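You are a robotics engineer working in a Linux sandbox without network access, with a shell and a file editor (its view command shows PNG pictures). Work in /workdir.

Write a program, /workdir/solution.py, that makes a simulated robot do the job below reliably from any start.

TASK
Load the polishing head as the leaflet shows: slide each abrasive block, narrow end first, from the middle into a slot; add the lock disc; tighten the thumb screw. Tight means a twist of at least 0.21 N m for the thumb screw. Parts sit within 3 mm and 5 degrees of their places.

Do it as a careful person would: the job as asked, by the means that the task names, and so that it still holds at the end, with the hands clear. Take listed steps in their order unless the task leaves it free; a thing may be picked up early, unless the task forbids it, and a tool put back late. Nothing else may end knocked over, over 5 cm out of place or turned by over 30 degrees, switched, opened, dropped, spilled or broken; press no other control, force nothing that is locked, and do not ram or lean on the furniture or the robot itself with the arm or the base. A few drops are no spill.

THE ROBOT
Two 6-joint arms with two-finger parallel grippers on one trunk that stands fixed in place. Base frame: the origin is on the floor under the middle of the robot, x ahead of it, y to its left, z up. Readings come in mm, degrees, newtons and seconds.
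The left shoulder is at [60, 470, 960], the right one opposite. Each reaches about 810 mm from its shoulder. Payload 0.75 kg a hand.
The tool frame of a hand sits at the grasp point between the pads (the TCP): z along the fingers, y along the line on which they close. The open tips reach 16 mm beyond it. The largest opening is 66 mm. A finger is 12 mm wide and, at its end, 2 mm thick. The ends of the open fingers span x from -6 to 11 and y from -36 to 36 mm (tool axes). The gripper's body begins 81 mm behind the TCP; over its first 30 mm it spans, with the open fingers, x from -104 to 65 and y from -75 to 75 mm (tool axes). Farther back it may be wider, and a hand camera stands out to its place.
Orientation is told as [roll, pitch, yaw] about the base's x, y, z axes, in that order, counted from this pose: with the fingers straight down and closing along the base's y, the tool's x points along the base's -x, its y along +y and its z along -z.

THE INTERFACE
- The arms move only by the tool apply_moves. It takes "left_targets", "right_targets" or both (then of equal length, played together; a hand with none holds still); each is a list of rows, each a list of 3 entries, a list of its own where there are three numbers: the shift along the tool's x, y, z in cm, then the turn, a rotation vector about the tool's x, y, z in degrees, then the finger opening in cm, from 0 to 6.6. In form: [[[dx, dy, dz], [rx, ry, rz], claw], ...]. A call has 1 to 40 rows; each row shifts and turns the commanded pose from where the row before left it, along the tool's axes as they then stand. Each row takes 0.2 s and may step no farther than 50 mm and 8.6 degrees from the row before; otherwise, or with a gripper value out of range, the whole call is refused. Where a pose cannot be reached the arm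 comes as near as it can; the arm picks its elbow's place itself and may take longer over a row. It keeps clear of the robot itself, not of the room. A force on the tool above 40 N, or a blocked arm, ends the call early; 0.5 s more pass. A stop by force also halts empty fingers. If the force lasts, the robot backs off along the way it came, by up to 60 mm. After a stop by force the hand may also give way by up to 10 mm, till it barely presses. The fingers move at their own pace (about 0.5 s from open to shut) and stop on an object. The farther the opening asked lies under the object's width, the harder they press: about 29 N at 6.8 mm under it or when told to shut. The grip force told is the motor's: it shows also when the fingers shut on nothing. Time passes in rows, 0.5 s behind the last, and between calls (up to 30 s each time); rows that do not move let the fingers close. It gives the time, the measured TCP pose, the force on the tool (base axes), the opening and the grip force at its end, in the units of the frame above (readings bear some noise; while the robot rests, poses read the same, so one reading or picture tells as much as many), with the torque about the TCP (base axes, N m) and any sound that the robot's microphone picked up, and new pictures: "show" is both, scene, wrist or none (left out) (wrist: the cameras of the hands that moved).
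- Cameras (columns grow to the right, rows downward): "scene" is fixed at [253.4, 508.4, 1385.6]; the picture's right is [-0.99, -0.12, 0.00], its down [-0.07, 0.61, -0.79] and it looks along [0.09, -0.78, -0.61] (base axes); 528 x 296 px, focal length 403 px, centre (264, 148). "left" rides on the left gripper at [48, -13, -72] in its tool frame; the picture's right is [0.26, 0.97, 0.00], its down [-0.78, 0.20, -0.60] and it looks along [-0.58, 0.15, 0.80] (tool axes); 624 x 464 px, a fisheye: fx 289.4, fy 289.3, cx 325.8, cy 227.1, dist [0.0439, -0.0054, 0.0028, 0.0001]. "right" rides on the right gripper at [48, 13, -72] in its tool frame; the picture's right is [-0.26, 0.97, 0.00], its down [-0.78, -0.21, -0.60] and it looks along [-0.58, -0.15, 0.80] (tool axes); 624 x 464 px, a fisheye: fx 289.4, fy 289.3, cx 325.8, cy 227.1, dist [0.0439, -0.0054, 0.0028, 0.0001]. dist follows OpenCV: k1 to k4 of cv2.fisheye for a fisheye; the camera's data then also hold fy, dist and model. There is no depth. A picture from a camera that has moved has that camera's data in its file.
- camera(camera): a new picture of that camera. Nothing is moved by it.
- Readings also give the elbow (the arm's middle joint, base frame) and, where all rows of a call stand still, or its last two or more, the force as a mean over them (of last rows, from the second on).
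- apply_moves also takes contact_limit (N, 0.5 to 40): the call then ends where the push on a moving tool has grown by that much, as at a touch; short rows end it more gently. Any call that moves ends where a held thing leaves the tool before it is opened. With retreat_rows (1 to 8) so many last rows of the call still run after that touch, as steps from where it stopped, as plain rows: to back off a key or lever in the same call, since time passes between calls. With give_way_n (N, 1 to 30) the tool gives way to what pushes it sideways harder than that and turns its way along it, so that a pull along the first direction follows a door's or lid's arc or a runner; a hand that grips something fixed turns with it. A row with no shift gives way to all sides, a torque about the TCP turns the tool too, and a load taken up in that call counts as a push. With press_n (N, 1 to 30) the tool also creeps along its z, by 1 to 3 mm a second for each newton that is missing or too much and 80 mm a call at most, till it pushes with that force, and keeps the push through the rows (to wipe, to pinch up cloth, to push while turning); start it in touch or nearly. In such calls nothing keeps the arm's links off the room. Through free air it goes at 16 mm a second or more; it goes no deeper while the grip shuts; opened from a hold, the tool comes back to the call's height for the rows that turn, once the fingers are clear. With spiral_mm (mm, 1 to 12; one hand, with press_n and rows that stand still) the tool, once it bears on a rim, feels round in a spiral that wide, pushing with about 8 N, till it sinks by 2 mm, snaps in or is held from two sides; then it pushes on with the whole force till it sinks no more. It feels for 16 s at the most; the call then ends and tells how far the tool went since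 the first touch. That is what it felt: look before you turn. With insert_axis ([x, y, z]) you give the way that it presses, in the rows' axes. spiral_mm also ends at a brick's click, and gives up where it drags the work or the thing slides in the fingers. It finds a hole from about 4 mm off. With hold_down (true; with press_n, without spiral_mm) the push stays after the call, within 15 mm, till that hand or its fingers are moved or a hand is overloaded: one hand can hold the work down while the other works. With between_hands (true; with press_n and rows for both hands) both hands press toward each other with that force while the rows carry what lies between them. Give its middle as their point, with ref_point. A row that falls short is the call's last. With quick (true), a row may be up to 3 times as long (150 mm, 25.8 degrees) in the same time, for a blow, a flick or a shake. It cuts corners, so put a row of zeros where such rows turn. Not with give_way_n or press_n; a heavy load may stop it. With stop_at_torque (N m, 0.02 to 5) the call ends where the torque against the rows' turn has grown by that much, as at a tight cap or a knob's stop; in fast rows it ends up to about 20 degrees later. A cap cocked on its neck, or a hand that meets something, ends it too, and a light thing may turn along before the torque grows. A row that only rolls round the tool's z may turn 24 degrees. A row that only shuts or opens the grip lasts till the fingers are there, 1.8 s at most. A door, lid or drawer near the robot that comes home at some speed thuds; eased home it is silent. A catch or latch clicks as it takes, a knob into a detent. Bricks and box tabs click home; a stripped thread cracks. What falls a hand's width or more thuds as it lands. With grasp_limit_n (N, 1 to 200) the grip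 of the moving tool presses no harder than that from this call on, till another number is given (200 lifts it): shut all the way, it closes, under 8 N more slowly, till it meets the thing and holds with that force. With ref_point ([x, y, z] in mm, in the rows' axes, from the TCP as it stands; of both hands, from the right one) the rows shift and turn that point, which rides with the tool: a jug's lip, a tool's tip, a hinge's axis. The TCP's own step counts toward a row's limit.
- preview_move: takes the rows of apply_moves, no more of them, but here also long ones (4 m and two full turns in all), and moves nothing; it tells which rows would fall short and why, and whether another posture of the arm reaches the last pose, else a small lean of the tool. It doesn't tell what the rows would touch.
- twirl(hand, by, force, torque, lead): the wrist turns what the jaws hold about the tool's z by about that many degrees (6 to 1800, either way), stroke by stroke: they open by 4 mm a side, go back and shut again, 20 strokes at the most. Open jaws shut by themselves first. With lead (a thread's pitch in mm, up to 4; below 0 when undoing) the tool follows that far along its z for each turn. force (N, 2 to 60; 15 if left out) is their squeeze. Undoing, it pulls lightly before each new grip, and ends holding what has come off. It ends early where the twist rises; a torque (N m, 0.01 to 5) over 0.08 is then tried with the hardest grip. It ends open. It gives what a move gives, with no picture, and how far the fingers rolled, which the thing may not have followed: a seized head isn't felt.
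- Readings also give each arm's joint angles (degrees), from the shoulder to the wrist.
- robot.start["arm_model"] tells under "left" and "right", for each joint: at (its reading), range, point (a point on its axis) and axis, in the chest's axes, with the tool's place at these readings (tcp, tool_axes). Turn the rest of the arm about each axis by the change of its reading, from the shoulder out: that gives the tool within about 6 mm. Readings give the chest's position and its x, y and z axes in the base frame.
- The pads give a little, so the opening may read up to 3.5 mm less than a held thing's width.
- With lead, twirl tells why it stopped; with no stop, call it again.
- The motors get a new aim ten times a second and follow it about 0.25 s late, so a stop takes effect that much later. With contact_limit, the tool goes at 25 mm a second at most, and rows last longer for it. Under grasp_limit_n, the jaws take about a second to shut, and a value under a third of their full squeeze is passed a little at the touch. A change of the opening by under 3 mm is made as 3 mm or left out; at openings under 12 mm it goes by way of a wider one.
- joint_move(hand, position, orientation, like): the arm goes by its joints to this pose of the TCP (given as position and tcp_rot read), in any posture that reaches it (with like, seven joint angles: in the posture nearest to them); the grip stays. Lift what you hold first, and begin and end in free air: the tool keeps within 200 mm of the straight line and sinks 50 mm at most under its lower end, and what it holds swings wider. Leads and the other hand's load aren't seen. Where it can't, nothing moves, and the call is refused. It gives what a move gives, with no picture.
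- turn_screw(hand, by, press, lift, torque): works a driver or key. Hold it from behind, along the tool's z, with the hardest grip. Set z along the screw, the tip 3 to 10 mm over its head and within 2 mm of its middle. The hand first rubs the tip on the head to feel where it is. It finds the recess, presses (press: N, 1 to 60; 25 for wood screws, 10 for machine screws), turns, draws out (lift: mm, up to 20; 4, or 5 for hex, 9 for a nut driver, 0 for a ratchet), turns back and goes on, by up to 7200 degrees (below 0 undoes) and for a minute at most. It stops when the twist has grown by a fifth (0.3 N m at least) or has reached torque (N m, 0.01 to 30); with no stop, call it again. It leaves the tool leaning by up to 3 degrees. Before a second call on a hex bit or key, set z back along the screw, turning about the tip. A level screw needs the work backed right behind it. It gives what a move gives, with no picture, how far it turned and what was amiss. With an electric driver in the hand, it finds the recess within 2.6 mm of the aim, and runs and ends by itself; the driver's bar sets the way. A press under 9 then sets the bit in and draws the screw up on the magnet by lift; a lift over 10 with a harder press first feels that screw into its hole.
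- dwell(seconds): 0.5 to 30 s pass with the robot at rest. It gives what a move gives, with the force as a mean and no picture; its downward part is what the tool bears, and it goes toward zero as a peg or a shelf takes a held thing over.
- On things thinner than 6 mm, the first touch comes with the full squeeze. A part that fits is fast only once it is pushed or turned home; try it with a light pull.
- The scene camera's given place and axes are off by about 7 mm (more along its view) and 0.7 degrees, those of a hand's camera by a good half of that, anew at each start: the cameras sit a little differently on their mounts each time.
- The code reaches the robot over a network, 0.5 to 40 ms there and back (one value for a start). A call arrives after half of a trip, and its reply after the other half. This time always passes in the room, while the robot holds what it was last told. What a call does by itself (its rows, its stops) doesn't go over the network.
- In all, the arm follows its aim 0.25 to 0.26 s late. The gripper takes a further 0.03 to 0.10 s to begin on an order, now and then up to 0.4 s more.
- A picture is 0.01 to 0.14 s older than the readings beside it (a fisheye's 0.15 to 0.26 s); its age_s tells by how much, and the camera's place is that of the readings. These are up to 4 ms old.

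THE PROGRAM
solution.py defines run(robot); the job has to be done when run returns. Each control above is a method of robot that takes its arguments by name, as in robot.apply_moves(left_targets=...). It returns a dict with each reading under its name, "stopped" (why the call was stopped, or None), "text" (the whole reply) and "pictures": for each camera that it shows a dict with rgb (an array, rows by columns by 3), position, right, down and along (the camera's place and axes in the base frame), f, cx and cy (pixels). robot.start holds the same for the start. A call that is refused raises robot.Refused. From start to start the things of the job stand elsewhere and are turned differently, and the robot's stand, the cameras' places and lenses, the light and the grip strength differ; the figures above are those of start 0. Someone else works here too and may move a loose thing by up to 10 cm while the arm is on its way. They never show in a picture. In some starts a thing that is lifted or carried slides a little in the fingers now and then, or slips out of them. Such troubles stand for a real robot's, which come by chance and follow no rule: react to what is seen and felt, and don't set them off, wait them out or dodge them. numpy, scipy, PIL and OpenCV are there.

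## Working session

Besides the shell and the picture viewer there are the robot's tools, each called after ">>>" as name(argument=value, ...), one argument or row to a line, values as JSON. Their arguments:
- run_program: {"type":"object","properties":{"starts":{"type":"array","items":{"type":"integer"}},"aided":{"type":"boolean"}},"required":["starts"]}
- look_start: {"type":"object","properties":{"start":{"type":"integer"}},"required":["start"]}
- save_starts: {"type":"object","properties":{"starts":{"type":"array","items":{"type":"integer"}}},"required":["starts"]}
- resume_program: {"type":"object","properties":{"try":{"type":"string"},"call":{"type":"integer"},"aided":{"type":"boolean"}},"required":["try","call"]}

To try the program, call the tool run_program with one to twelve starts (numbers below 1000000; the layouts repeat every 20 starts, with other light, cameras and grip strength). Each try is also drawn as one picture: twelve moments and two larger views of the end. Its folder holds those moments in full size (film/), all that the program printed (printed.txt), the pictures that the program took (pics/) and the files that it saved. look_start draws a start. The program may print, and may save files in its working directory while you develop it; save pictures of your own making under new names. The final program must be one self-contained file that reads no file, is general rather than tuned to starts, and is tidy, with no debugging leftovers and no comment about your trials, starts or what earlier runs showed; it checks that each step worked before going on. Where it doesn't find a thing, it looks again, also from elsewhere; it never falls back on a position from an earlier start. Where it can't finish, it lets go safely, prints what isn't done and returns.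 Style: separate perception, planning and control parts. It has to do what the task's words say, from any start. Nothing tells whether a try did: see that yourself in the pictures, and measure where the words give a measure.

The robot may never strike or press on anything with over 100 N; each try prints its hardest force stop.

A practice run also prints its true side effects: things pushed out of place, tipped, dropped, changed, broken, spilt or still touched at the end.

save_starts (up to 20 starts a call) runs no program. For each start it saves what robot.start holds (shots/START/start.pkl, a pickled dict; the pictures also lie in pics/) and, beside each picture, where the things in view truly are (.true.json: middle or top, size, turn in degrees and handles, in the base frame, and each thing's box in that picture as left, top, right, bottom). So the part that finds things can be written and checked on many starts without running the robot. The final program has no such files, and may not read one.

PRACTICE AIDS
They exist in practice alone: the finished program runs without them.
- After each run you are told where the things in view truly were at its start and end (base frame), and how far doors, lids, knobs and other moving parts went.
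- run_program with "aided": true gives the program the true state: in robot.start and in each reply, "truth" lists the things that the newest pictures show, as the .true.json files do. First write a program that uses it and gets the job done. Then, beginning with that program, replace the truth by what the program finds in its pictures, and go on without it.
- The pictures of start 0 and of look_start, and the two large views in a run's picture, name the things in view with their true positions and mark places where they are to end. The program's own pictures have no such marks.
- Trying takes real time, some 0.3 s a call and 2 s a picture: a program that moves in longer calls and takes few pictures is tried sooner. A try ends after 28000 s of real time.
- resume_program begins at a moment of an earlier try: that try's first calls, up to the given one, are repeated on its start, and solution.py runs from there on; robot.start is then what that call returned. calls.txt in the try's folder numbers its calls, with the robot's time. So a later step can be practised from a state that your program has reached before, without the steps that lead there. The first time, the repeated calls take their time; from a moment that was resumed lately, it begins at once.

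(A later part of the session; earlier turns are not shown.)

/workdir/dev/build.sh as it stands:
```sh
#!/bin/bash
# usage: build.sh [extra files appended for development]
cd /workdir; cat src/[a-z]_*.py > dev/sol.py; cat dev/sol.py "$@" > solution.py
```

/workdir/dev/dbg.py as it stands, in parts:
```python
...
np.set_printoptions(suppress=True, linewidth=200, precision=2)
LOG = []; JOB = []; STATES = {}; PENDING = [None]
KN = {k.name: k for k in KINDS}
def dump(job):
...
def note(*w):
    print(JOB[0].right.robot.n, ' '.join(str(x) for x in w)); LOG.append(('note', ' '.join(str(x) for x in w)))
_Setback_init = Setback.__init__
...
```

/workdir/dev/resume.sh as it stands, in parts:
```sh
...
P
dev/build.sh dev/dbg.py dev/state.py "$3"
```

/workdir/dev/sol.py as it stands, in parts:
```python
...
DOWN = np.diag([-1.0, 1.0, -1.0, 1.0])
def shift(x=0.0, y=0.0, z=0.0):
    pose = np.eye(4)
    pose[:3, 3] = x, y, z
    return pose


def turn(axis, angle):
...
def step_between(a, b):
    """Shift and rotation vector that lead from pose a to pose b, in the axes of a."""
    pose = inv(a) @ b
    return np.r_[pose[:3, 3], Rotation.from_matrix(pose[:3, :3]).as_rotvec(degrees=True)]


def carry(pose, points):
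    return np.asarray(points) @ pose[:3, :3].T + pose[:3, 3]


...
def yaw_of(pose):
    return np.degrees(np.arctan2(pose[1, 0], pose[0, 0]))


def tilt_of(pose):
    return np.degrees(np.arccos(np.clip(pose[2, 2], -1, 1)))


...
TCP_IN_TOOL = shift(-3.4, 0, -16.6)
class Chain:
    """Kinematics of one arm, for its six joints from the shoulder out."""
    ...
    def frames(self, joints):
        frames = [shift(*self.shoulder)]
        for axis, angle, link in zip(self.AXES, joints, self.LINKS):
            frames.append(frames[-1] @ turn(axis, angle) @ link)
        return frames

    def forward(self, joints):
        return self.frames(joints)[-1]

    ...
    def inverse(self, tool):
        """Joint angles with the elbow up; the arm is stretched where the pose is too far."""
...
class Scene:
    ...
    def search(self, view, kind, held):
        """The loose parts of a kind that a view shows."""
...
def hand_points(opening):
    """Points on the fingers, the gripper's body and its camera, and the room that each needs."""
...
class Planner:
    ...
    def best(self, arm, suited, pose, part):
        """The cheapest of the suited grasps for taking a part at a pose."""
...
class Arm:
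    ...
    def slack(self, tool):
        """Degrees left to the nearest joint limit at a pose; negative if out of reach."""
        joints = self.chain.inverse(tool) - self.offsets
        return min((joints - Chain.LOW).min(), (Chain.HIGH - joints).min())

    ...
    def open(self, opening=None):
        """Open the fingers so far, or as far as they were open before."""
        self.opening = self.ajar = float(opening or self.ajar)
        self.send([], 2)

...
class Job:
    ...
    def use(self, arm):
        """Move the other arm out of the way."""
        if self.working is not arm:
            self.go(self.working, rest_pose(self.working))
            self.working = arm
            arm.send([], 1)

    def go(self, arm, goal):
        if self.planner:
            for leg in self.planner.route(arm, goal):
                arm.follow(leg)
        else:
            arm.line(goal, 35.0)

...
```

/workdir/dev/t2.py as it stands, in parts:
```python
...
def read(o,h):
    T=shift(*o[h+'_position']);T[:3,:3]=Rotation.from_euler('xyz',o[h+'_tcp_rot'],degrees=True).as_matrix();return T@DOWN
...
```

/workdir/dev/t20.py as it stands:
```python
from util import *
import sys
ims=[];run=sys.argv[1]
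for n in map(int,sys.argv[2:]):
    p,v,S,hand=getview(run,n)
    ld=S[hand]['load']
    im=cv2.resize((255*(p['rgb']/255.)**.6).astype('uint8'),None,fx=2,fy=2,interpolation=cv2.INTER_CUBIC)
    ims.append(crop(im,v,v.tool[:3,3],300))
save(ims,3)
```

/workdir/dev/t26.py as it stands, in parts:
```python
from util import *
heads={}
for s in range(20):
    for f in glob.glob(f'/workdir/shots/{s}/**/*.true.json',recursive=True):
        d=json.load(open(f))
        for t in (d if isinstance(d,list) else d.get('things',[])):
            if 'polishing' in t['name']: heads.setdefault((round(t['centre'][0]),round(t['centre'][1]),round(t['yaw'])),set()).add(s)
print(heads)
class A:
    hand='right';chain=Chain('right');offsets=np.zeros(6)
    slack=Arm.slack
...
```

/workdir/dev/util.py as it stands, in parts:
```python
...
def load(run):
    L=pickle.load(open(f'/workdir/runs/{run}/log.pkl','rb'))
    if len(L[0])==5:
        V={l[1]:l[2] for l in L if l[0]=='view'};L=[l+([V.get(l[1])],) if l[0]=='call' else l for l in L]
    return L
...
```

```bash
cd /workdir; for s in 5 14 2 3 4 6 7 12 15 16; do echo "== $s"; grep -n "!!\|STOP\|TEXT\|seen False" runs/028_start$s/printed.txt | cut -c1-170 | head -12; done; for s in 13 17; do echo "== $s"; grep -n "!!\|STOP\|TEXT" runs/028_start$s/printed.txt | cut -c1-170 | head -8; done
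python - <<'E'
s=open('dev/dbg.py').read()
s=s.replace("""    print(JOB[0].right.robot.n, ' '.join(str(x) for x in w)); LOG""","""    if w[0] == '!!' or VERBOSE: print(JOB[0].right.robot.n, ' '.join(str(x) for x in w))
    LOG""").replace("LOG = []; JOB","VERBOSE = False; LOG = []; JOB")
open('dev/dbg.py','w').write(s)
open('dev/notes.py','w').write('''from util import *
import sys
run=sys.argv[1];a=int(sys.argv[2]) if len(sys.argv)>2 else 0;b=int(sys.argv[3]) if len(sys.argv)>3 else 9999
n=0
for l in load(run):
    if l[0]=='call': n=l[1]
    if not a<=n<=b: continue
    if l[0]=='note': print(n,l[1])
    if l[0]=='call' and l[4].get('stopped'): print(n,'STOP',l[4]['stopped'])
''')
E
```

```text
== 5
157:482 !! the screw did not go into the disc's hole
== 14
18:99   seen False [-0.  0.  0.  0.  0.  0.] 0.87
79:  #261 STOP stopped in row 5 (left hand): the held thing left the tool; the commanded pose is now the measured one
80:261 !! the left arm was stopped: stopped in row 5 (left hand): the held thing left the tool; the commanded pose is now the measured one
90:292   seen False [ 0.  0.  0. -0. -0.  0.] 0.53
93:301   seen False [-0.  0.  0.  0.  0. -0.] 0.53
135:445   seen False [ 0. -0.  0.  0.  0. -0.] 0.0
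136:448 !! no thumb screw is within reach
== 2
80:261   seen False [ 0.  0.  0.  0.  0. -0.] 0.66
== 3
6:  #41 STOP stopped in row 9 (right hand): the held thing left the tool; the commanded pose is now the measured one
7:41 !! the right arm was stopped: stopped in row 9 (right hand): the held thing left the tool; the commanded pose is now the measured one
66:171   seen False [ 0. -0.  0.  0.  0.  0.] 0.37
== 4
46:  #152 TEXT right hand out of reach, approached as far as the arm can: row 7 (row 7: the arm would meet the robot's body; short by 6.0 mm and 0.0 degrees)
47:  #154 TEXT right hand out of reach, approached as far as the arm can: row 3 (row 3: the arm would meet the robot's body; short by 4.0 mm and 0.0 degrees)
48:  #155 TEXT right hand out of reach, approached as far as the arm can: row 3 (row 3: the arm would meet the robot's body; short by 3.0 mm and 0.0 degrees)
49:  #157 TEXT right hand out of reach, approached as far as the arm can: row 3 (row 3: the arm would meet the robot's body; short by 4.0 mm and 0.0 degrees)
50:  #159 TEXT right hand out of reach, approached as far as the arm can: row 3 (row 3: the arm would meet the robot's body; short by 3.0 mm and 0.0 degrees)
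52:  #168 TEXT right hand out of reach, approached as far as the arm can: row 3 (row 3: the arm would meet the robot's body; short by 3.0 mm and 0.0 degrees)
66:  #208 STOP stopped in row 7 (right hand): the force on the tool passed its limit at 47 N (the readings are from after the stop); the commanded pose is now the measure
67:208 !! the right arm was stopped: stopped in row 7 (right hand): the force on the tool passed its limit at 47 N (the readings are from after the stop); the commanded p
== 6
4:  #39 TEXT right hand out of reach, approached as far as the arm can: row 3 (row 3: the arm would meet the robot's body; short by 3.0 mm and 0.0 degrees)
5:  #40 TEXT right hand out of reach, approached as far as the arm can: row 3 (row 3: the arm would meet the robot's body; short by 3.0 mm and 0.0 degrees)
6:  #41 TEXT right hand out of reach, approached as far as the arm can: row 3 (row 3: the arm would meet the robot's body; short by 3.0 mm and 0.0 degrees)
7:  #42 TEXT right hand out of reach, approached as far as the arm can: row 3 (row 3: the arm would meet the robot's body; short by 4.0 mm and 0.0 degrees)
== 7
4:39   seen False [ 0.  0.  0. -0.  0.  0.] 0.14
16:67 !! the block does not stand in line with its slot
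34:108   seen False [ 0.  0.  0.  0.  0. -0.] 0.93
39:  #123 STOP stopped in row 7 (right hand): the held thing left the tool; the commanded pose is now the measured one
40:123 !! the right arm was stopped: stopped in row 7 (right hand): the held thing left the tool; the commanded pose is now the measured one
44:133   seen False [ 0. -0. -0.  0. -0.  0.] 1.38
111:  #309 STOP stopped in row 7 (right hand): the held thing left the tool; the commanded pose is now the measured one
112:309 !! the right arm was stopped: stopped in row 7 (right hand): the held thing left the tool; the commanded pose is now the measured one
118:  #329 STOP stopped in row 7 (right hand): the held thing left the tool; the commanded pose is now the measured one
119:329 !! the right arm was stopped: stopped in row 7 (right hand): the held thing left the tool; the commanded pose is now the measured one
== 12
31:100   seen False [ 0.  0.  0. -0.  0. -0.] 0.38
127:367 !! the thumb screw is not where it should be
129:467 !! no thumb screw was found
131:567 !! no thumb screw was found
133:667 !! no thumb screw was found
135:767 !! no thumb screw was found
137:867 !! no thumb screw was found
139:967 !! no thumb screw was found
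== 15
== 16
3:57   seen False [ 0.  0.  0.  0.  0. -0.] 0.61
== 13
6:  #43 STOP stopped in row 9 (right hand): the held thing left the tool; the commanded pose is now the measured one
7:43 !! the right arm was stopped: stopped in row 9 (right hand): the held thing left the tool; the commanded pose is now the measured one
88:274 !! no abrasive block could be taken
112:337 !! no abrasive block could be taken
135:395 !! no abrasive block could be taken
193:550 !! no abrasive block could be taken
216:607 !! no abrasive block could be taken
238:663 !! no abrasive block could be taken
== 17
31:  #98 TEXT right hand out of reach, approached as far as the arm can: row 7 (row 7: the arm would meet the robot's body; short by 6.0 mm and 0.0 degrees)
33:  #101 TEXT right hand out of reach, approached as far as the arm can: row 7 (row 7: the arm would meet the robot's body; short by 9.0 mm and 1.0 degrees)
34:  #102 TEXT right hand out of reach, approached as far as the arm can: row 3 (row 3: the arm would meet the robot's body; short by 6.0 mm and 0.0 degrees)
35:  #103 TEXT right hand out of reach, approached as far as the arm can: row 3 (row 3: the arm would meet the robot's body; short by 4.0 mm and 0.0 degrees)
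36:  #104 TEXT right hand out of reach, approached as far as the arm can: row 3 (row 3: the arm would meet the robot's body; short by 3.0 mm and 0.0 degrees)
37:  #106 TEXT right hand out of reach, approached as far as the arm can: row 3 (row 3: the arm would meet the robot's body; short by 4.0 mm and 0.0 degrees)
38:  #107 TEXT right hand out of reach, approached as far as the arm can: row 3 (row 3: the arm would meet the robot's body; short by 4.0 mm and 0.0 degrees)
39:  #109 TEXT right hand out of reach, approached as far as the arm can: row 3 (row 3: the arm would meet the robot's body; short by 3.0 mm and 0.0 degrees)
```

```bash
cd /workdir/dev; export OMP_NUM_THREADS=1; python - <<'E'
from util import *
for run in ('028_start4','028_start6','028_start17'):
    print(run); L=load(run); shown=0
    for i,l in enumerate(L):
        if l[0]=='call' and 'short' in l[4]['text'] and shown<7:
            shown+=1
            r=l[4]; m=next((k for k in L[i:i+4] if k[0]=='move'),None)
            line=[x for x in r['text'].splitlines() if 'short' in x][0]
            print(l[1],line[58:200]); print('    pos',r['right_position'],r['right_tcp_rot'],r['right_joint angles'],r['right_elbow'], 'goal',m and m[4][:3,3],'tool',m and m[5][:3,3])
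L=load('028_start4')
print([l[4]['text'] for l in L if l[0]=='call' and l[1]==152][0])
E
python notes.py 028_start4 140 215
```

```text
028_start4
152  row 7 (row 7: the arm would meet the robot's body; short by 6.0 mm and 0.0 degrees)
    pos [237.4, 63.6, 761.3] [-1.7, 8.4, -136.7] [72.5, 51.0, 0.0, 67.6, -3.3, 53.2, -149.2] [140.9, -212.2, 1102.8] goal [238.83  65.97 731.85] tool [238.97  64.4  743.59]
154  row 3 (row 3: the arm would meet the robot's body; short by 4.0 mm and 0.0 degrees)
    pos [237.9, 66.3, 760.7] [-2.3, 9.0, -136.4] [72.5, 51.0, 0.0, 67.7, -3.0, 52.3, -149.7] [141.0, -212.1, 1102.0] goal [238.93  65.74 731.87] tool [239.36  67.38 742.97]
155  row 3 (row 3: the arm would meet the robot's body; short by 3.0 mm and 0.0 degrees)
    pos [238.0, 66.7, 760.9] [-2.4, 9.2, -136.4] [72.5, 51.0, 0.0, 67.7, -2.9, 52.0, -149.7] [142.0, -211.9, 1101.9] goal [238.75  65.79 731.89] tool [239.47  67.85 743.17]
157  row 3 (row 3: the arm would meet the robot's body; short by 4.0 mm and 0.0 degrees)
    pos [238.5, 67.5, 760.9] [-2.2, 9.1, -136.4] [72.5, 51.2, 0.0, 67.4, -3.2, 52.4, -149.6] [142.0, -211.0, 1102.0] goal [238.78  65.86 731.87] tool [240.01  68.58 743.18]
159  row 3 (row 3: the arm would meet the robot's body; short by 3.0 mm and 0.0 degrees)
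    pos [238.2, 67.1, 761.0] [-2.2, 9.0, -136.4] [72.5, 51.2, 0.0, 67.3, -3.1, 52.5, -149.6] [142.0, -211.0, 1102.0] goal [238.99  65.81 731.84] tool [239.7   68.15 743.27]
168  row 3 (row 3: the arm would meet the robot's body; short by 3.0 mm and 0.0 degrees)
    pos [237.6, 64.7, 761.4] [-1.6, 8.1, -136.4] [72.5, 51.3, 0.0, 66.9, -3.1, 53.8, -149.6] [141.1, -211.1, 1100.8] goal [239.28  65.77 731.95] tool [239.11  65.42 743.67]
028_start6
39  row 3 (row 3: the arm would meet the robot's body; short by 3.0 mm and 0.0 degrees)
    pos [233.5, -12.2, 763.4] [2.8, -1.4, 71.7] [68.1, 42.1, 0.0, 84.7, 3.6, 52.1, -5.9] [152.0, -241.9, 1142.8] goal [230.26 -20.61 735.04] tool [230.28 -18.75 743.28]
40  row 3 (row 3: the arm would meet the robot's body; short by 3.0 mm and 0.0 degrees)
    pos [233.5, -12.2, 763.4] [2.8, -1.3, 71.7] [68.1, 42.1, 0.0, 84.7, 3.6, 52.1, -5.9] [152.0, -241.9, 1142.8] goal [230.27 -20.59 735.04] tool [230.3  -18.79 743.29]
41  row 3 (row 3: the arm would meet the robot's body; short by 3.0 mm and 0.0 degrees)
    pos [233.6, -12.1, 763.5] [2.8, -1.3, 71.7] [68.1, 42.1, 0.0, 84.7, 3.6, 52.2, -5.9] [152.0, -241.9, 1142.8] goal [230.27 -20.57 735.03] tool [230.4  -18.68 743.39]
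42  row 3 (row 3: the arm would meet the robot's body; short by 4.0 mm and 0.0 degrees)
    pos [233.8, -11.6, 763.4] [2.7, -1.8, 71.7] [68.1, 42.0, 0.0, 85.0, 3.6, 51.5, -5.9] [150.9, -243.0, 1143.0] goal [230.22 -20.7  735.07] tool [230.57 -18.   743.25]
028_start17
98  row 7 (row 7: the arm would meet the robot's body; short by 6.0 mm and 0.0 degrees)
    pos [237.4, -136.6, 802.9] [0.1, 8.8, 123.0] [65.8, 24.4, 0.0, 109.7, -9.4, 51.3, -51.0] [132.9, -307.9, 1209.0] goal [ 242.85 -143.61  779.16] tool [ 242.66 -143.51  786.99]
101  row 7 (row 7: the arm would meet the robot's body; short by 9.0 mm and 1.0 degrees)
    pos [238.0, -136.8, 766.4] [-0.1, 8.9, 122.4] [65.8, 29.4, 0.0, 110.2, -10.4, 45.8, -49.0] [142.0, -288.0, 1191.8] goal [ 243.05 -143.6   735.22] tool [ 243.57 -143.9   750.53]
102  row 3 (row 3: the arm would meet the robot's body; short by 6.0 mm and 0.0 degrees)
    pos [235.9, -141.1, 764.7] [0.6, 9.3, 122.5] [65.8, 29.4, 0.0, 110.7, -10.4, 46.0, -49.0] [142.0, -288.0, 1191.8] goal [ 242.9  -143.88  735.2 ] tool [ 241.27 -148.35  748.87]
103  row 3 (row 3: the arm would meet the robot's body; short by 4.0 mm and 0.0 degrees)
    pos [235.6, -142.0, 764.0] [0.9, 9.5, 122.4] [65.8, 29.6, 0.0, 110.6, -10.3, 46.3, -49.0] [141.8, -287.1, 1191.0] goal [ 242.94 -143.79  735.14] tool [ 240.88 -149.33  748.2 ]
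104  row 3 (row 3: the arm would meet the robot's body; short by 3.0 mm and 0.0 degrees)
    pos [235.3, -142.1, 763.1] [1.1, 9.5, 122.5] [65.8, 29.7, 0.0, 110.5, -10.2, 46.4, -49.1] [141.8, -287.1, 1191.0] goal [ 242.95 -143.76  735.17] tool [ 240.54 -149.44  747.31]
106  row 3 (row 3: the arm would meet the robot's body; short by 4.0 mm and 0.0 degrees)
    pos [235.1, -143.3, 763.5] [1.3, 9.8, 122.5] [65.8, 29.8, 0.0, 110.5, -10.3, 46.8, -49.1] [141.8, -287.1, 1191.0] goal [ 242.97 -143.74  735.21] tool [ 240.29 -150.74  747.73]
107  row 3 (row 3: the arm would meet the robot's body; short by 4.0 mm and 0.0 degrees)
    pos [235.8, -142.8, 763.4] [1.1, 9.8, 122.6] [65.8, 29.8, 0.0, 110.5, -10.5, 46.6, -49.1] [141.8, -287.1, 1191.0] goal [ 242.94 -143.73  735.22] tool [ 241.06 -150.23  747.62]
time_s: 353.6
left_position: [279.6, 395.5, 1001.4]
left_tcp_rot: [-4.3, 0.0, -0.3]
left_force: [0.2, 0.0, -0.5]
left_wrist_torque: [0.01, 0.0, 0.01]
left_gripper_width: 66.1
left_gripper_force: 0.0
left_joint angles: [15.1, -23.8, 0.0, 125.0, 4.3, 77.9, 13.9]
left_elbow: [-3.7, 487.0, 1259.1]
right_position: [237.4, 63.6, 761.3]
right_tcp_rot: [-1.7, 8.4, -136.7]
right_force: [-2.4, -9.1, 6.8]
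right_wrist_torque: [0.15, 0.34, 0.12]
right_gripper_width: 38.1
right_gripper_force: 0.0
right_joint angles: [72.5, 51.0, 0.0, 67.6, -3.3, 53.2, -149.2]
right_elbow: [140.9, -212.2, 1102.8]
right hand out of reach, approached as far as the arm can: row 7 (row 7: the arm would meet the robot's body; short by 6.0 mm and 0.0 degrees)
right joints allow a turn about the tool's z of: [70.0, 0.0]
chest position: [0.0, -0.0, 960.0]
chest axes: [[1.0, 0.0, 0.0], [0.0, 1.0, 0.0], [0.0, 0.0, 1.0]]
140   block [-47.89  -0.34   0.35  -0.09   0.18   0.33]
142   block [-47.83  -0.37   0.38  -0.11   0.31   0.11]
143   pushed [-0.33 -0.03 -0.39 -0.11  0.34  0.01] [-11.9, -7.2, 2.5]
146   block [ 0.15 -0.5   0.11  0.04  0.2  -0.03]
146 take right abrasive block [240.03  66.46 716.23] 47 lead 0.53 spin 180 lean 8 False
151   seen True [-2.56  0.42  0.52 -0.5  -0.01  0.11] 0.78
161   seen True [ 0.16 -0.35  0.13 -0.03 -0.08 -0.01] 0.87
171   shut 21.0 [  1.36  -0.01 -11.37  -0.37  -0.74  -0.4 ]
176   held [0.41 0.05 0.03 0.41 0.19 0.4 ] 0.76 171 21.0
176   above [ 1.03  1.84 38.99  1.45  0.42  0.08]
182   held [ 0.02  0.01  0.09  0.13 -0.03 -0.02] 0.78 171 21.0
182   aligned [-0.17  0.18 -0.24 -0.21  0.48 -0.11]
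183   down [-0.13  1.01 -0.01 -0.02  0.26  0.02]
186   push 1.6069513642139668 [ 11.95   0.    14.73   2.36  -2.36 -89.98]
191   block [-48.06   1.69  -0.12   0.05   0.27  -0.45]
194   block [-48.08   1.68  -0.26   0.38   0.3   -0.35]
199   pushed [ 0.05  0.58  3.13 -0.27  0.29  0.2 ] [8.5, 8.2, -4.9]
202   block [ 0.03  0.64 -0.71 -0.1  -0.    0.19]
202 take right abrasive block [ 239.1  -270.84  717.99] 137 lead 0.81 spin 180 lean 16 False
207   seen True [-1.59  1.42  0.42  0.49 -0.03 -0.58] 1.12
208 STOP stopped in row 7 (right hand): the force on the tool passed its limit at 47 N (the readings are from after the stop); the commanded pose is now the measured one
208 !! the right arm was stopped: stopped in row 7 (right hand): the force on the tool passed its limit at 47 N (the readings are from after the stop); the commanded pose is now the measured one
212 take right abrasive block [ 240.9  -270.89  718.24] 138 lead 1.36 spin 180 lean 16 False
```

```bash
cd /workdir; cat > dev/tr_b.py <<'E'
def trial(robot):
    job = Job(robot); out = []
    rng = np.random.default_rng(0)
    def read(hand):
        pose = shift(*robot.last[f"{hand}_position"]); pose[:3, :3] = Rotation.from_euler("xyz", robot.last[f"{hand}_tcp_rot"], degrees=True).as_matrix()
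        return pose @ DOWN
    arm = job.right
    job.use(arm); job.go(arm, shift(400, -150, 900) @ DOWN)
    at0 = arm.command @ TCP_IN_TOOL
    for k in range(260):
        y = rng.uniform(-330, 130); yaw = rng.uniform(-180, 180); lean = rng.choice([0, 0, 8, 16, 24, 32]); z = rng.choice([735, 780, 900])
        R = turn('z', yaw) @ turn('y', lean * rng.choice([-1, 1])) @ DOWN
        tools = [shift(x, y, z) @ R for x in range(330, 130, -8)]
        if min(arm.slack(t) for t in tools[:1]) < 3: continue
        first = arm.chain.inverse(arm.command); last = arm.chain.inverse(tools[0])
        path = [arm.chain.forward(first + s * (last - first)) for s in np.linspace(0, 1, 9)[1:-1]] + tools
        rows = []; at = at0
        for t in path:
            s = step_between(at, t @ TCP_IN_TOOL); at = t @ TCP_IN_TOOL; rows.append([list(s[:3] / 10), list(s[3:]), 3.8])
        r = robot._r.preview_move(right_targets=rows)
        out.append((tools, r['text']))
        if len(out) < 4: print(r['text'], list(r))
    pickle.dump(out, open('prev.pkl', 'wb'))
E
dev/build.sh dev/dbg.py dev/tr_b.py
```

```text
(no output)
```

>>> run_program(
  starts=[4],
  aided=true,
)

```text
start 4: the program ran to its end; ended at 15 s after 198 calls; force stops 0; side effects: none; picture: runs/029_start4/film.png
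truly, at the start (base frame, mm): abrasive block middle [246.0, 141.0, 740.0], turned -67.0 degrees; abrasive block middle [242.0, 66.0, 740.0], turned 47.0 degrees; abrasive block middle [262.0, -98.0, 740.0], turned -96.0 degrees; abrasive block middle [246.0, -190.0, 740.0], turned 14.0 degrees; abrasive block middle [243.0, -272.0, 740.0], turned 138.0 degrees; abrasive block middle [370.0, -299.0, 740.0], turned -17.0 degrees; lock disc middle [358.0, 50.0, 729.0], turned -90.0 degrees; thumb screw middle [345.0, 158.0, 744.0], turned -86.0 degrees; screw holder middle [345.0, 158.0, 734.0], turned -83.0 degrees; polishing head middle [425.0, -110.0, 746.0], turned -90.0 degrees; laid stone strip middle [503.0, 102.0, 728.0], turned 44.0 degrees; laid stone strip middle [527.0, 101.0, 728.0], turned 44.0 degrees; laid stone strip middle [516.0, 154.0, 728.0], turned -46.0 degrees; laid stone strip middle [551.0, 101.0, 728.0], turned 44.0 degrees; laid stone strip middle [505.0, 207.0, 728.0], turned 44.0 degrees; laid stone strip middle [540.0, 153.0, 728.0], turned -46.0 degrees
truly, at the end (base frame, mm): abrasive block middle [246.0, 141.0, 740.0], turned -67.0 degrees; abrasive block middle [242.0, 66.0, 740.0], turned 47.0 degrees; abrasive block middle [262.0, -98.0, 740.0], turned -96.0 degrees; abrasive block middle [246.0, -190.0, 740.0], turned 14.0 degrees; abrasive block middle [243.0, -272.0, 740.0], turned 138.0 degrees; abrasive block middle [370.0, -299.0, 740.0], turned -17.0 degrees; lock disc middle [358.0, 50.0, 729.0], turned -90.0 degrees; thumb screw middle [345.0, 158.0, 744.0], turned -86.0 degrees; polishing head middle [425.0, -110.0, 746.0], turned -90.0 degrees; leaflet middle [681.0, -147.0, 853.0], turned -90.0 degrees; laid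 stone strip middle [503.0, 102.0, 728.0], turned 44.0 degrees; laid stone strip middle [527.0, 101.0, 728.0], turned 44.0 degrees; broken stone strip middle [483.0, 478.0, 724.0], turned -28.0 degrees; laid stone strip middle [551.0, 101.0, 728.0], turned 44.0 degrees; laid stone strip middle [574.0, 100.0, 728.0], turned 44.0 degrees; laid stone strip middle [521.0, 364.0, 728.0], turned -46.0 degrees
right hand would fall short: row 19, 20, 21, 22, 23, 24, 25, 26, 27, 28, 29, 30, 31, 32 (row 19: the arm would meet the robot's body; short by 7.0 mm and 0.0 degrees; no clear posture reaches the last pose from here) ['stopped', 'text', 'right hand would fall short', 'truth', 'pictures']
right hand would fall short: row 22, 23, 24, 25, 26, 27, 28, 29, 30, 31, 32 (row 22: the arm would meet the robot's body; short by 6.0 mm and 0.0 degrees; no clear posture reaches the last pose from here) ['stopped', 'text', 'right hand would fall short', 'truth', 'pictures']
every row is in reach ['stopped', 'text', 'every row is in reach', 'truth', 'pictures']
calls 3 robot time 7.5 cpu 1
```

```bash
cd /workdir/dev; cat > t27.py <<'E'
from util import *
import re
P=pickle.load(open('../runs/029_start4/prev.pkl','rb'));ch=Chain('right');D=[]
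for tools,text in P:
    m=re.search(r'\(row (\d+): ([^;]*); short by ([\d.]+)',text)
    if not m: D.append((tools[-1],None));continue
    i=int(m[1])-8
    if 'body' in m[2] and i>=0:
        t=shift(x=float(m[3]))@tools[i];D.append((t,1))
B=[t for t,k in D if k];print(len(P),len(B),len(D))
for t in sorted(B,key=lambda t:(t[2,3],t[1,3]))[::2]:
    q=ch.inverse(t);F=ch.frames(q)
    pts=carry(t,hand_points(38)[0]);p=pts[pts[:,0].argmin()]
    print(t[:3,3],'yaw %4.0f tilt %2.0f'%(yaw_of(t@DOWN),tilt_of(t@DOWN)),'wrist',F[3][:3,3],'elbow',F[2][:3,3],'minx',p,q[:2])
pickle.dump(D,open('t27.pkl','wb'))
E
python t27.py | cut -c1-190
```

```text
195 115 186
[ 233.   -324.43  735.  ] yaw   -6 tilt  0 wrist [ 236.38 -324.8   951.3 ] elbow [ 162.5  -385.61 1235.63] minx [ 163.76 -392.44  862.6 ] [39.46 14.41]
[ 245.   -296.08  735.  ] yaw   -9 tilt  8 wrist [ 218.56 -292.09  949.67] elbow [ 152.32 -366.41 1232.67] minx [ 155.93 -358.49  852.79] [48.29 15.66]
[ 324.   -289.09  735.  ] yaw  173 tilt 16 wrist [ 261.52 -281.97  941.98] elbow [ 178.37 -359.55 1219.59] minx [ 177.99 -347.94  828.05] [43.02 20.64]
[ 233.   -267.19  735.  ] yaw  -67 tilt 24 wrist [ 267.91 -351.32  931.22] elbow [ 199.2  -390.54 1220.6 ] minx [ 157.37 -280.62  849.22] [29.72 20.28]
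[ 250.   -253.76  735.  ] yaw  111 tilt  0 wrist [ 248.8  -250.58  951.3 ] elbow [ 163.67 -349.52 1221.42] minx [ 142.03 -179.58  862.6 ] [49.29 19.99]
[ 201.   -248.48  735.  ] yaw  -40 tilt 32 wrist [ 290.62 -324.47  916.63] elbow [ 216.57 -371.2  1203.57] minx [ 152.1  -305.34  850.41] [32.25 25.93]
[ 256.   -208.24  735.  ] yaw  119 tilt  8 wrist [ 239.75 -178.98  948.72] elbow [ 156.97 -313.01 1204.03] minx [ 130.17 -136.16  846.41] [58.3  25.78]
[ 216.   -196.05  735.  ] yaw   10 tilt  8 wrist [ 248.96 -190.22  948.72] elbow [ 162.16 -318.74 1205.53] minx [ 156.24 -130.46  840.22] [55.97 25.32]
[ 213.   -178.25  735.  ] yaw  160 tilt  8 wrist [ 238.08 -187.51  949.67] elbow [ 156.08 -317.59 1207.26] minx [  99.99 -216.45  846.6 ] [57.77 24.77]
[ 227.   -162.08  735.  ] yaw -152 tilt  0 wrist [ 224.01 -163.69  951.3 ] elbow [ 147.38 -306.81 1203.58] minx [  96.88 -146.98  862.6 ] [61.83 25.92]
[ 218.   -151.84  735.  ] yaw   45 tilt 16 wrist [ 262.77 -107.68  941.98] elbow [ 168.17 -276.73 1171.06] minx [ 142.33 -121.14  845.8 ] [60.77 35.07]
[ 217.   -136.84  735.  ] yaw  166 tilt  0 wrist [ 213.7  -136.04  951.3 ] elbow [ 141.27 -293.4  1196.23] minx [  94.99 -184.51  862.6 ] [65.29 28.14]
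[ 273.   -123.99  735.  ] yaw  -34 tilt 32 wrist [179.95 -62.12 920.23] elbow [ 126.81 -242.83 1153.73] minx [ 131.67 -120.08  810.57] [73.61 39.4 ]
[ 239.   -112.67  735.  ] yaw  116 tilt 16 wrist [ 263.78 -163.28  943.86] elbow [ 170.42 -303.8  1191.92] minx [138.07 -77.09 858.42] [56.4 29.4]
[ 266.   -109.49  735.  ] yaw   18 tilt 24 wrist [ 185.13 -135.25  933.98] elbow [ 130.53 -281.32 1190.27] minx [140.17 -70.86 826.51] [69.5  29.87]
[ 189.   -105.13  735.  ] yaw  176 tilt 16 wrist [ 245.21 -109.13  943.86] elbow [ 158.71 -277.67 1176.48] minx [ 107.53 -174.52  858.42] [62.83 33.65]
[271.   -90.88 735.  ] yaw  -26 tilt 32 wrist [170.9  -41.23 920.23] elbow [ 121.07 -233.89 1144.73] minx [ 130.3  -104.81  810.57] [75.5  41.55]
[243.   -47.47 735.  ] yaw   70 tilt  8 wrist [254.54 -16.05 948.72] elbow [ 160.28 -235.99 1129.66] minx [156.25 -66.12 840.22] [66.8  45.01]
[313.   -40.91 735.  ] yaw  142 tilt 24 wrist [240.88  14.73 931.22] elbow [ 154.7  -216.21 1102.21] minx [148.41  -8.66 807.88] [69.54 50.99]
[256.   -32.83 735.  ] yaw -108 tilt  8 wrist [245.59 -64.64 948.72] elbow [ 156.64 -258.94 1159.28] minx [ 146.13 -127.47  846.41] [65.4  38.04]
[249.   -24.71 735.  ] yaw   90 tilt 32 wrist [ 248.97 -136.44  920.23] elbow [ 168.66 -278.2  1172.14] minx [ 173.97 -144.54  810.57] [60.47 34.79]
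[214.     6.17 735.  ] yaw   24 tilt  8 wrist [244.62  19.68 948.72] elbow [ 154.69 -218.87 1106.86] minx [140.35  55.66 840.22] [69.34 50.  ]
[233.    20.61 735.  ] yaw   41 tilt  0 wrist [235.56  22.85 951.3 ] elbow [ 149.79 -217.94 1108.34] minx [137.28  36.64 862.6 ] [70.39 49.69]
[243.    28.77 735.  ] yaw  133 tilt  0 wrist [240.7   31.28 951.3 ] elbow [ 152.29 -213.97 1099.75] minx [115.08  56.99 862.6 ] [70.18 51.51]
[227.    47.34 735.  ] yaw  142 tilt  8 wrist [248.16  31.   949.67] elbow [ 156.23 -213.79 1096.73] minx [107.73  44.67 846.6 ] [69.42 52.14]
[258.    57.28 735.  ] yaw    2 tilt 16 wrist [201.67  55.55 943.86] elbow [ 132.72 -200.23 1084.65] minx [161.36 129.35 840.68] [74.91 54.65]
[266.    78.71 735.  ] yaw   47 tilt 24 wrist [208.48  16.3  933.98] elbow [ 137.72 -215.45 1110.87] minx [137.54  49.99 826.51] [73.02 49.14]
[ 232.   -327.75  780.  ] yaw  -64 tilt  0 wrist [ 233.5 -330.8  996.3] elbow [ 117.58 -423.8  1256.9 ] minx [ 137.49 -305.67  907.6 ] [38.74  2.65]
[ 255.   -318.95  780.  ] yaw -121 tilt 16 wrist [ 222.43 -372.75  986.98] elbow [ 114.42 -437.42 1259.29] minx [ 119.16 -398.52  873.05] [30.91  0.66]
[ 229.   -299.32  780.  ] yaw  -56 tilt  0 wrist [ 230.9  -302.14  996.3 ] elbow [ 121.02 -410.07 1253.74] minx [ 132.38 -290.11  907.6 ] [44.49  4.92]
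[ 203.   -296.58  780.  ] yaw -174 tilt  0 wrist [ 199.62 -296.96  996.3 ] elbow [ 106.32 -412.6  1256.92] minx [  87.86 -234.1   907.6 ] [51.1   2.64]
[ 188.   -264.22  780.  ] yaw -175 tilt 16 wrist [ 244.14 -259.36  988.86] elbow [ 138.14 -380.61 1241.96] minx [ 105.48 -196.08  903.42] [48.84 11.53]
[ 201.   -245.89  780.  ] yaw  -28 tilt 16 wrist [ 256.28 -275.88  986.98] elbow [ 144.1  -386.82 1242.15] minx [ 136.83 -296.4   890.8 ] [44.68 11.44]
[ 194.   -240.25  780.  ] yaw   28 tilt 32 wrist [ 297.78 -185.14  961.63] elbow [ 181.32 -324.66 1200.32] minx [ 158.37 -174.25  895.41] [50.15 26.92]
[ 342.   -207.77  780.  ] yaw -178 tilt 32 wrist [ 224.58 -212.33  961.63] elbow [ 144.71 -337.38 1222.37] minx [ 180.51 -138.99  831.3 ] [57.43 19.64]
[ 228.  -200.8  780. ] yaw   83 tilt 24 wrist [ 239.01 -110.38  976.22] elbow [ 147.43 -294.37 1194.76] minx [ 151.55 -208.18  894.22] [63.54 28.58]
[ 234.   -192.13  780.  ] yaw  -28 tilt 16 wrist [ 184.17 -165.82  988.86] elbow [ 115.73 -333.46 1228.05] minx [ 115.52 -214.39  885.68] [67.79 17.51]
[ 244.   -182.95  780.  ] yaw -112 tilt 16 wrist [ 219.94 -241.05  986.98] elbow [ 128.84 -371.46 1241.34] minx [ 121.75 -282.13  873.05] [55.06 11.83]
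[ 214.   -163.95  780.  ] yaw   28 tilt  0 wrist [ 217.01 -162.37  996.3 ] elbow [ 129.05 -334.71 1225.57] minx [ 124.61 -126.16  907.6 ] [62.96 18.46]
[ 216.  -152.5  780. ] yaw   40 tilt  8 wrist [ 241.63 -130.98  993.72] elbow [ 143.38 -314.37 1209.85] minx [ 131.46 -125.56  885.22] [61.82 23.94]
[ 234.   -136.97  780.  ] yaw  176 tilt 24 wrist [ 143.19 -129.92  976.22] elbow [ 100.1  -306.08 1215.19] minx [  78.63 -200.13  852.88] [76.25 22.17]
[ 229.   -131.68  780.  ] yaw  -73 tilt  8 wrist [ 239.04 -163.61  993.72] elbow [ 140.37 -332.47 1221.2 ] minx [ 143.23 -108.95  885.22] [59.7  20.07]
[235.   -93.03 780.  ] yaw  120 tilt  0 wrist [233.31 -90.08 996.3 ] elbow [ 140.57 -293.38 1196.46] minx [116.56 -37.06 907.6 ] [65.48 28.07]
[332.   -70.83 780.  ] yaw  157 tilt 32 wrist [223.71 -25.23 961.63] elbow [ 142.94 -244.66 1149.58] minx [156.63 -78.36 831.3 ] [69.79 40.4 ]
[247.   -63.97 780.  ] yaw -110 tilt 24 wrist [ 215.68 -149.49  976.22] elbow [ 135.18 -315.23 1212.97] minx [ 124.99 -179.04  852.88] [64.09 22.91]
[210.   -49.03 780.  ] yaw  -42 tilt 16 wrist [256.6  -91.26 986.98] elbow [ 154.   -288.92 1187.98] minx [135.7  -82.92 890.8 ] [62.57 30.52]
[190.   -41.81 780.  ] yaw  165 tilt 24 wrist [272.08 -63.39 978.98] elbow [ 164.07 -270.47 1167.26] minx [114.43 -99.49 912.85] [62.45 36.04]
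[213.   -40.61 780.  ] yaw  154 tilt  8 wrist [236.98 -52.42 994.67] elbow [ 144.08 -271.63 1177.21] minx [ 96.64 -66.9  891.6 ] [67.03 33.46]
[234.   -23.67 780.  ] yaw -101 tilt  0 wrist [233.37 -27.01 996.3 ] elbow [ 142.88 -258.23 1164.66] minx [ 140.34 -115.25  907.6 ] [68.63 36.7 ]
[206.   -18.21 780.  ] yaw  -47 tilt 32 wrist [ 285.8  -104.46  961.63] elbow [ 174.68 -284.36 1174.44] minx [150.6  -68.77 895.41] [58.3  34.19]
[223.     6.72 780.  ] yaw   41 tilt  0 wrist [225.56   8.96 996.3 ] elbow [ 140.08 -238.33 1143.07] minx [127.26  22.62 907.6 ] [70.93 41.94]
[202.   16.4 780. ] yaw  -22 tilt  8 wrist [233.06   3.93 993.72] elbow [ 143.93 -240.15 1143.65] minx [130.05 -35.53 885.22] [69.94 41.8 ]
[198.   29.4 780. ] yaw   -9 tilt  0 wrist [201.36  28.88 996.3 ] elbow [ 128.66 -227.7  1133.71] minx [125.6  -35.23 907.6 ] [74.18 44.09]
[224.   44.1 780. ] yaw  149 tilt  0 wrist [221.1   45.88 996.3 ] elbow [ 138.82 -217.58 1113.86] minx [ 93.25  36.06 907.6 ] [72.66 48.5 ]
[218.    48.18 780.  ] yaw  -39 tilt  0 wrist [220.64  46.04 996.3 ] elbow [ 138.6  -217.5  1113.84] minx [122.88  28.89 907.6 ] [72.71 48.5 ]
[223.    54.09 780.  ] yaw  -43 tilt  0 wrist [225.5  51.8 996.3] elbow [ 141.17 -214.09 1106.71] minx [126.9   40.49 907.6 ] [72.4  50.04]
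[256.    69.67 780.  ] yaw   48 tilt 32 wrist [181.62 -13.71 965.23] elbow [ 121.25 -240.21 1152.47] minx [120.25  30.16 855.57] [75.08 39.71]
[288.   110.32 780.  ] yaw -126 tilt 32 wrist [218.2   15.79 961.63] elbow [ 140.03 -224.25 1123.71] minx [133.39  27.21 831.3 ] [71.96 46.34]
```

```bash
cd /workdir/dev; cat > t28.py <<'E'
from util import *
import re
P=pickle.load(open('../runs/029_start4/prev.pkl','rb'));ch=Chain('right');B=[]
from collections import Counter
print(Counter((t[0][2,3],'body' in x) for t,x in P))
for tools,text in P:
    m=re.search(r'\(row (\d+): ([^;]*); short by ([\d.]+)',text)
    if m and 'body' in m[2] and int(m[1])-8>=2 and tools[0][2,3]<800:
        B.append(shift(x=float(m[3]))@tools[int(m[1])-8])
B=np.array(B);print(len(B))
for z in (735,780):
  b=B[B[:,2,3]==z]
  for d in (0,50,80,110,140,170,216):
    x=(b@[0,0,-d,1])[:,0]; print(z,d,np.percentile(x,[5,25,50,75,95,100]))
rng=np.random.default_rng(0);best=None
for k in range(60):
    f=lambda p:((B[:,0,:3]@p.reshape(-1,4)[:,:3].T+B[:,0,3:])-p.reshape(-1,4)[:,3]).min(1)
    p0=np.c_[rng.normal(0,50,(3,2)),rng.uniform(-220,-50,3),np.full(3,180)].ravel()
    r=least_squares(f,p0,loss='soft_l1',f_scale=4)
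    if best is None or r.cost<best.cost: best=r
print(best.x.reshape(-1,4),np.percentile(best.fun,[0,5,25,50,75,95,100]))
E
python t28.py | cut -c1-190
```

```text
Counter({(np.float64(900.0), False): 80, (np.float64(780.0), True): 62, (np.float64(735.0), True): 53})
112
735 0 [208.2 233.  247.  256.  274.  324. ]
735 50 [218.52 233.   245.06 249.1  261.35 310.31]
735 80 [220.87 233.02 241.58 248.95 256.63 302.09]
735 110 [219.92 229.31 240.02 249.   252.66 293.87]
735 140 [209.6  231.83 243.   249.   256.62 285.66]
735 170 [195.93 233.   244.51 249.   259.54 277.44]
735 216 [174.97 232.   244.06 249.   264.98 288.3 ]
780 0 [187.5 213.5 228.  234.5 255.1 306. ]
780 50 [201.36 218.   226.   231.59 242.33 287.11]
780 80 [202.86 219.19 227.78 233.04 239.69 275.78]
780 110 [202.13 218.   228.   233.5  245.83 264.45]
780 140 [198.   218.   229.23 235.05 253.44 259.52]
780 170 [193.07 218.   229.49 236.48 265.6  273.57]
780 216 [181.2  215.66 228.   240.84 279.29 295.09]
[[  -3.68   42.86  -77.09  205.2 ]
 [ 109.28   19.71 -126.27  120.13]
 [  -4.14  -43.72  -74.7   199.5 ]] [-27.08 -11.61  -5.3    0.32   4.07  16.85  89.33]
```

```bash
cd /workdir/dev; export OMP_NUM_THREADS=1; python notes.py 028_start17 90 200 | cut -c1-150 | head -50; python - <<'E'
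from util import *
L=load('028_start17');shown=0
for i,l in enumerate(L):
    if l[0]=='call' and l[1]>110 and shown<9 and ('short' in l[4]['text'] or shown):
        r=l[4]; m=next((k for k in L[i:i+4] if k[0]=='move'),None)
        line=[x for x in r['text'].splitlines() if 'short' in x]
        if line and 'body' in line[0] and not shown: continue
        shown+=1
        print(l[1],line and line[0][58:200]); print('    pos',r['right_position'],r['right_tcp_rot'],r['right_joint angles'], 'goal',m and m[4][:3,3],m and Chain('right').inverse(m[4]))
E
```

```text
90   block [-48.53  -0.1    0.43  -0.1    0.23   0.12]
92   pushed [-0.54 -1.65 -1.57 -0.04  0.48 -0.22] [-10.4, -14.4, 2.5]
95   block [ 0.05  0.6  -0.43  0.38  0.14 -0.02]
95 take right abrasive block [ 242.11 -142.42  719.07] -61 lead 0.37 spin 180 lean 8 False
100   seen True [ 0.14  0.19  1.05  0.01 -0.22 -0.68] 0.59
110   seen True [ 0.88 -2.24  0.58  0.1   0.14 -1.95] 0.64
120   shut 21.0 [-16.63  15.25 -10.51   3.61   3.4   -0.33]
124   held [ 3.54 -0.02 -0.12 -1.91  1.14  0.87] 0.75 152 21.0
124   above [ 4.24 -7.77 29.24 -3.07  0.25  0.63]
134   held [ 0.14 -0.35 -0.01 -0.71 -0.48  0.19] 0.75 157 21.0
134   aligned [ 0.04 -2.74 -1.76 -0.57 -0.21 -0.04]
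138   held [-0.02 -0.01 -0.11 -0.1   0.09  0.12] 0.79 149 21.0
138   aligned [-0.28  0.18  0.37 -0.21  0.03  0.08]
139   down [-0.77 -3.1   0.25 -0.21  0.02 -0.04]
142   push 1.3935106675314226 [11.95  0.   14.73 -2.36 -2.36 89.98]
147   block [-48.71  -3.43   0.36   0.09   0.16   0.15]
152   block [-48.82  -3.51   0.24  -0.     0.42   0.09]
157   pushed [-0.32 -0.78 -4.28 -0.03 -0.26  0.34] [-11.8, -6.2, 3.1]
160   block [ 0.11 -0.36  0.19  0.03  0.12 -0.21]
160 take right abrasive block [250.24  60.79 719.03] 9 lead 0.17 spin 180 lean 8 False
165   seen True [ 0.16 -0.85  1.5  -0.12 -0.18  0.35] 0.41
175   seen False [ 0.  0.  0. -0. -0.  0.] 0.41
176 take right abrasive block [265.68 -34.96 720.97] -60 lead 0.43 spin 180 lean 0 False
181   seen True [-0.12  0.13  0.13  0.1   0.09 -0.17] 0.55
191   seen True [ 0.12 -0.19  0.2   0.06  0.12 -0.02] 0.67
259  row 7 (row 7: joint 6 at its end (1 is at the shoulder); short by 9.0 mm and 9.0 degrees)
    pos [297.0, 87.6, 819.6] [21.7, 18.6, -94.3] [72.5, 46.2, 0.0, 69.3, -24.8, 44.3, -174.8] goal [252.25  38.23 745.48] [ 66.05  46.65  76.76  10.06  48.94 134.37]
260  row 5 (row 5: joint 6 at its end (1 is at the shoulder); short by 7.0 mm and 7.0 degrees)
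    pos [282.0, 83.2, 812.4] [19.5, 17.9, -94.9] [73.2, 45.6, 0.0, 71.4, -22.7, 43.9, -175.0] goal [241.29  34.14 751.43] [ 71.47  46.07  75.88  -4.53  52.67 148.99]
261  row 7 (row 7: joint 6 at its end (1 is at the shoulder); short by 4.0 mm and 4.0 degrees)
    pos [291.2, 93.0, 822.0] [23.2, 18.2, -92.3] [73.6, 46.5, 0.0, 68.5, -26.3, 44.9, -174.8] goal [242.67  51.48 761.77] [ 66.97  45.43  75.98  11.88  49.23 132.7 ]
262  row 10 (row 10: joint 6 at its end (1 is at the shoulder); short by 6.0 mm and 3.0 degrees)
    pos [299.3, 66.7, 836.9] [27.6, 13.2, -90.8] [73.6, 43.0, 0.0, 72.7, -31.5, 48.5, -174.5] goal [246.75  48.92 765.58] [ 67.07  43.31  79.64  10.6   44.91 134.73]
263  row 9 (row 9: joint 6 at its end (1 is at the shoulder); short by 6.0 mm and 6.0 degrees)
    pos [301.2, 72.8, 831.4] [27.9, 13.4, -89.7] [73.6, 44.3, 0.0, 71.3, -31.7, 47.9, -175.3] goal [249.56  52.78 768.19] [ 67.82  44.14  77.02   7.16  47.17 138.06]
264  row 9 (row 9: joint 6 at its end (1 is at the shoulder); short by 6.0 mm and 6.0 degrees)
    pos [303.5, 77.5, 833.4] [28.7, 14.3, -89.1] [73.6, 44.6, 0.0, 70.8, -32.4, 47.1, -175.0] goal [247.47  53.94 768.93] [ 67.88  44.21  76.75   7.78  47.53 137.41]
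265  row 10 (row 10: joint 6 at its end (1 is at the shoulder); short by 3.0 mm and 3.0 degrees)
    pos [306.2, 79.0, 833.7] [29.8, 14.6, -87.7] [73.5, 44.6, 0.0, 71.2, -33.8, 45.9, -174.9] goal [247.24  55.87 767.74] [ 67.93  44.47  76.57   7.97  47.15 137.25]
266  row 11 (row 11: joint 6 at its end (1 is at the shoulder); short by 2.0 mm and 3.0 degrees)
    pos [307.3, 75.3, 837.2] [30.7, 14.0, -86.9] [73.5, 43.6, 0.0, 72.5, -34.9, 45.7, -175.0] goal [244.9   57.28 773.79] [ 67.87  43.28  77.89   9.36  45.9  135.85]
267 []
    pos [307.3, 75.0, 837.3] [30.7, 13.9, -86.9] [73.5, 43.6, 0.0, 72.5, -35.0, 45.8, -175.1] goal None None
```

```bash
cd /workdir/dev; export OMP_NUM_THREADS=1; python trace.py 028_start4 202 214 | cut -c1-170; python - <<'E'
from util import *
for l in load('028_start4'):
    if l[0]=='call' and 204<=l[1]<=210: r=l[4]; print(l[1],r['right_position'],r['right_tcp_rot'],r['right_joint angles'],r['right_force'])
E
python t20.py 028_start4 207 212
```

```text
202       head [ 421.11 -110.97  762.23] [0.05 0.01 0.12] [-0.07 -0.2   0.01] ([(0.74, 315, 44)],)
202   block [ 0.03  0.64 -0.71 -0.1  -0.    0.19]
202 take right abrasive block [ 239.1  -270.84  717.99] 137 lead 0.81 spin 180 lean 16 False
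203       move r [-0.    0.   22.75] miss [ 2.34  3.67 -0.04] [0.   0.2  0.03] F [-0.8, 0.5, -5.7] 
204       move r [-128.73 -199.01    0.04] miss [ 4.28 -5.52 19.55] [-0.73 -1.32 -0.58] F [5.9, 4.6, -1.6] 
205       move r [ -4.28   5.52 -77.89] miss [-10.27 -11.68   4.37] [-2.29  0.65 -0.19] F [1.8, -0.3, 3.3] 
207   seen True [-1.59  1.42  0.42  0.49 -0.03 -0.58] 1.12
208 !! the right arm was stopped: stopped in row 7 (right hand): the force on the tool passed its limit at 47 N (the readings are from after the stop); the commanded pose
208       move r [ 10.8    9.46 -48.64] miss [-2.71 -3.91 27.83] [-0.63 -0.51  0.43] F [2.0, 3.1, 2.7] 
211       move r [-0.    0.   75.08] miss [ 3.    4.94 -2.02] [1.15 0.53 0.18] F [-0.8, 0.4, -5.9] 
212 take right abrasive block [ 240.9  -270.89  718.24] 138 lead 1.36 spin 180 lean 16 False
213       move r [  1.29   1.22 -43.07] miss [-6.19 -5.32 -2.93] [-0.67  0.45  0.11] F [1.5, -0.2, 3.9] 
214       move r [  6.19   5.32 -10.16] miss [-2.91 -4.9  -0.73] [-0.91 -0.09 -0.53] F [1.8, 0.5, 4.6] 
204 [250.3, -277.3, 872.2] [1.3, 14.9, -46.3] [34.4, -3.0, 0.0, 134.2, 19.3, 51.6, 68.5] [5.9, 4.6, -1.6]
205 [237.0, -283.8, 798.3] [-1.4, 14.8, -46.8] [35.3, 9.2, 0.0, 139.2, 24.1, 37.7, 61.9] [1.8, -0.3, 3.3]
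206 [237.0, -283.6, 798.1] [-1.3, 14.8, -46.6] [35.3, 9.2, 0.0, 139.2, 24.3, 37.6, 61.5] [1.5, 0.9, 4.5]
207 [236.8, -283.6, 798.0] [-1.3, 14.8, -46.6] [35.3, 9.2, 0.0, 139.2, 24.3, 37.6, 61.5] [1.9, 0.2, 2.7]
208 [245.1, -279.0, 777.2] [0.1, 15.0, -46.4] [34.8, 14.1, 0.0, 138.6, 28.3, 32.8, 56.5] [2.0, 3.1, 2.7]
209 [244.9, -279.3, 777.2] [0.1, 15.0, -46.4] [34.8, 14.1, 0.0, 138.6, 28.3, 32.8, 56.5] [1.9, 3.0, 3.4]
210 [244.8, -279.4, 777.2] [0.1, 15.0, -46.4] [34.8, 14.0, 0.0, 138.7, 28.3, 32.8, 56.5] [2.7, 2.7, 2.6]
```

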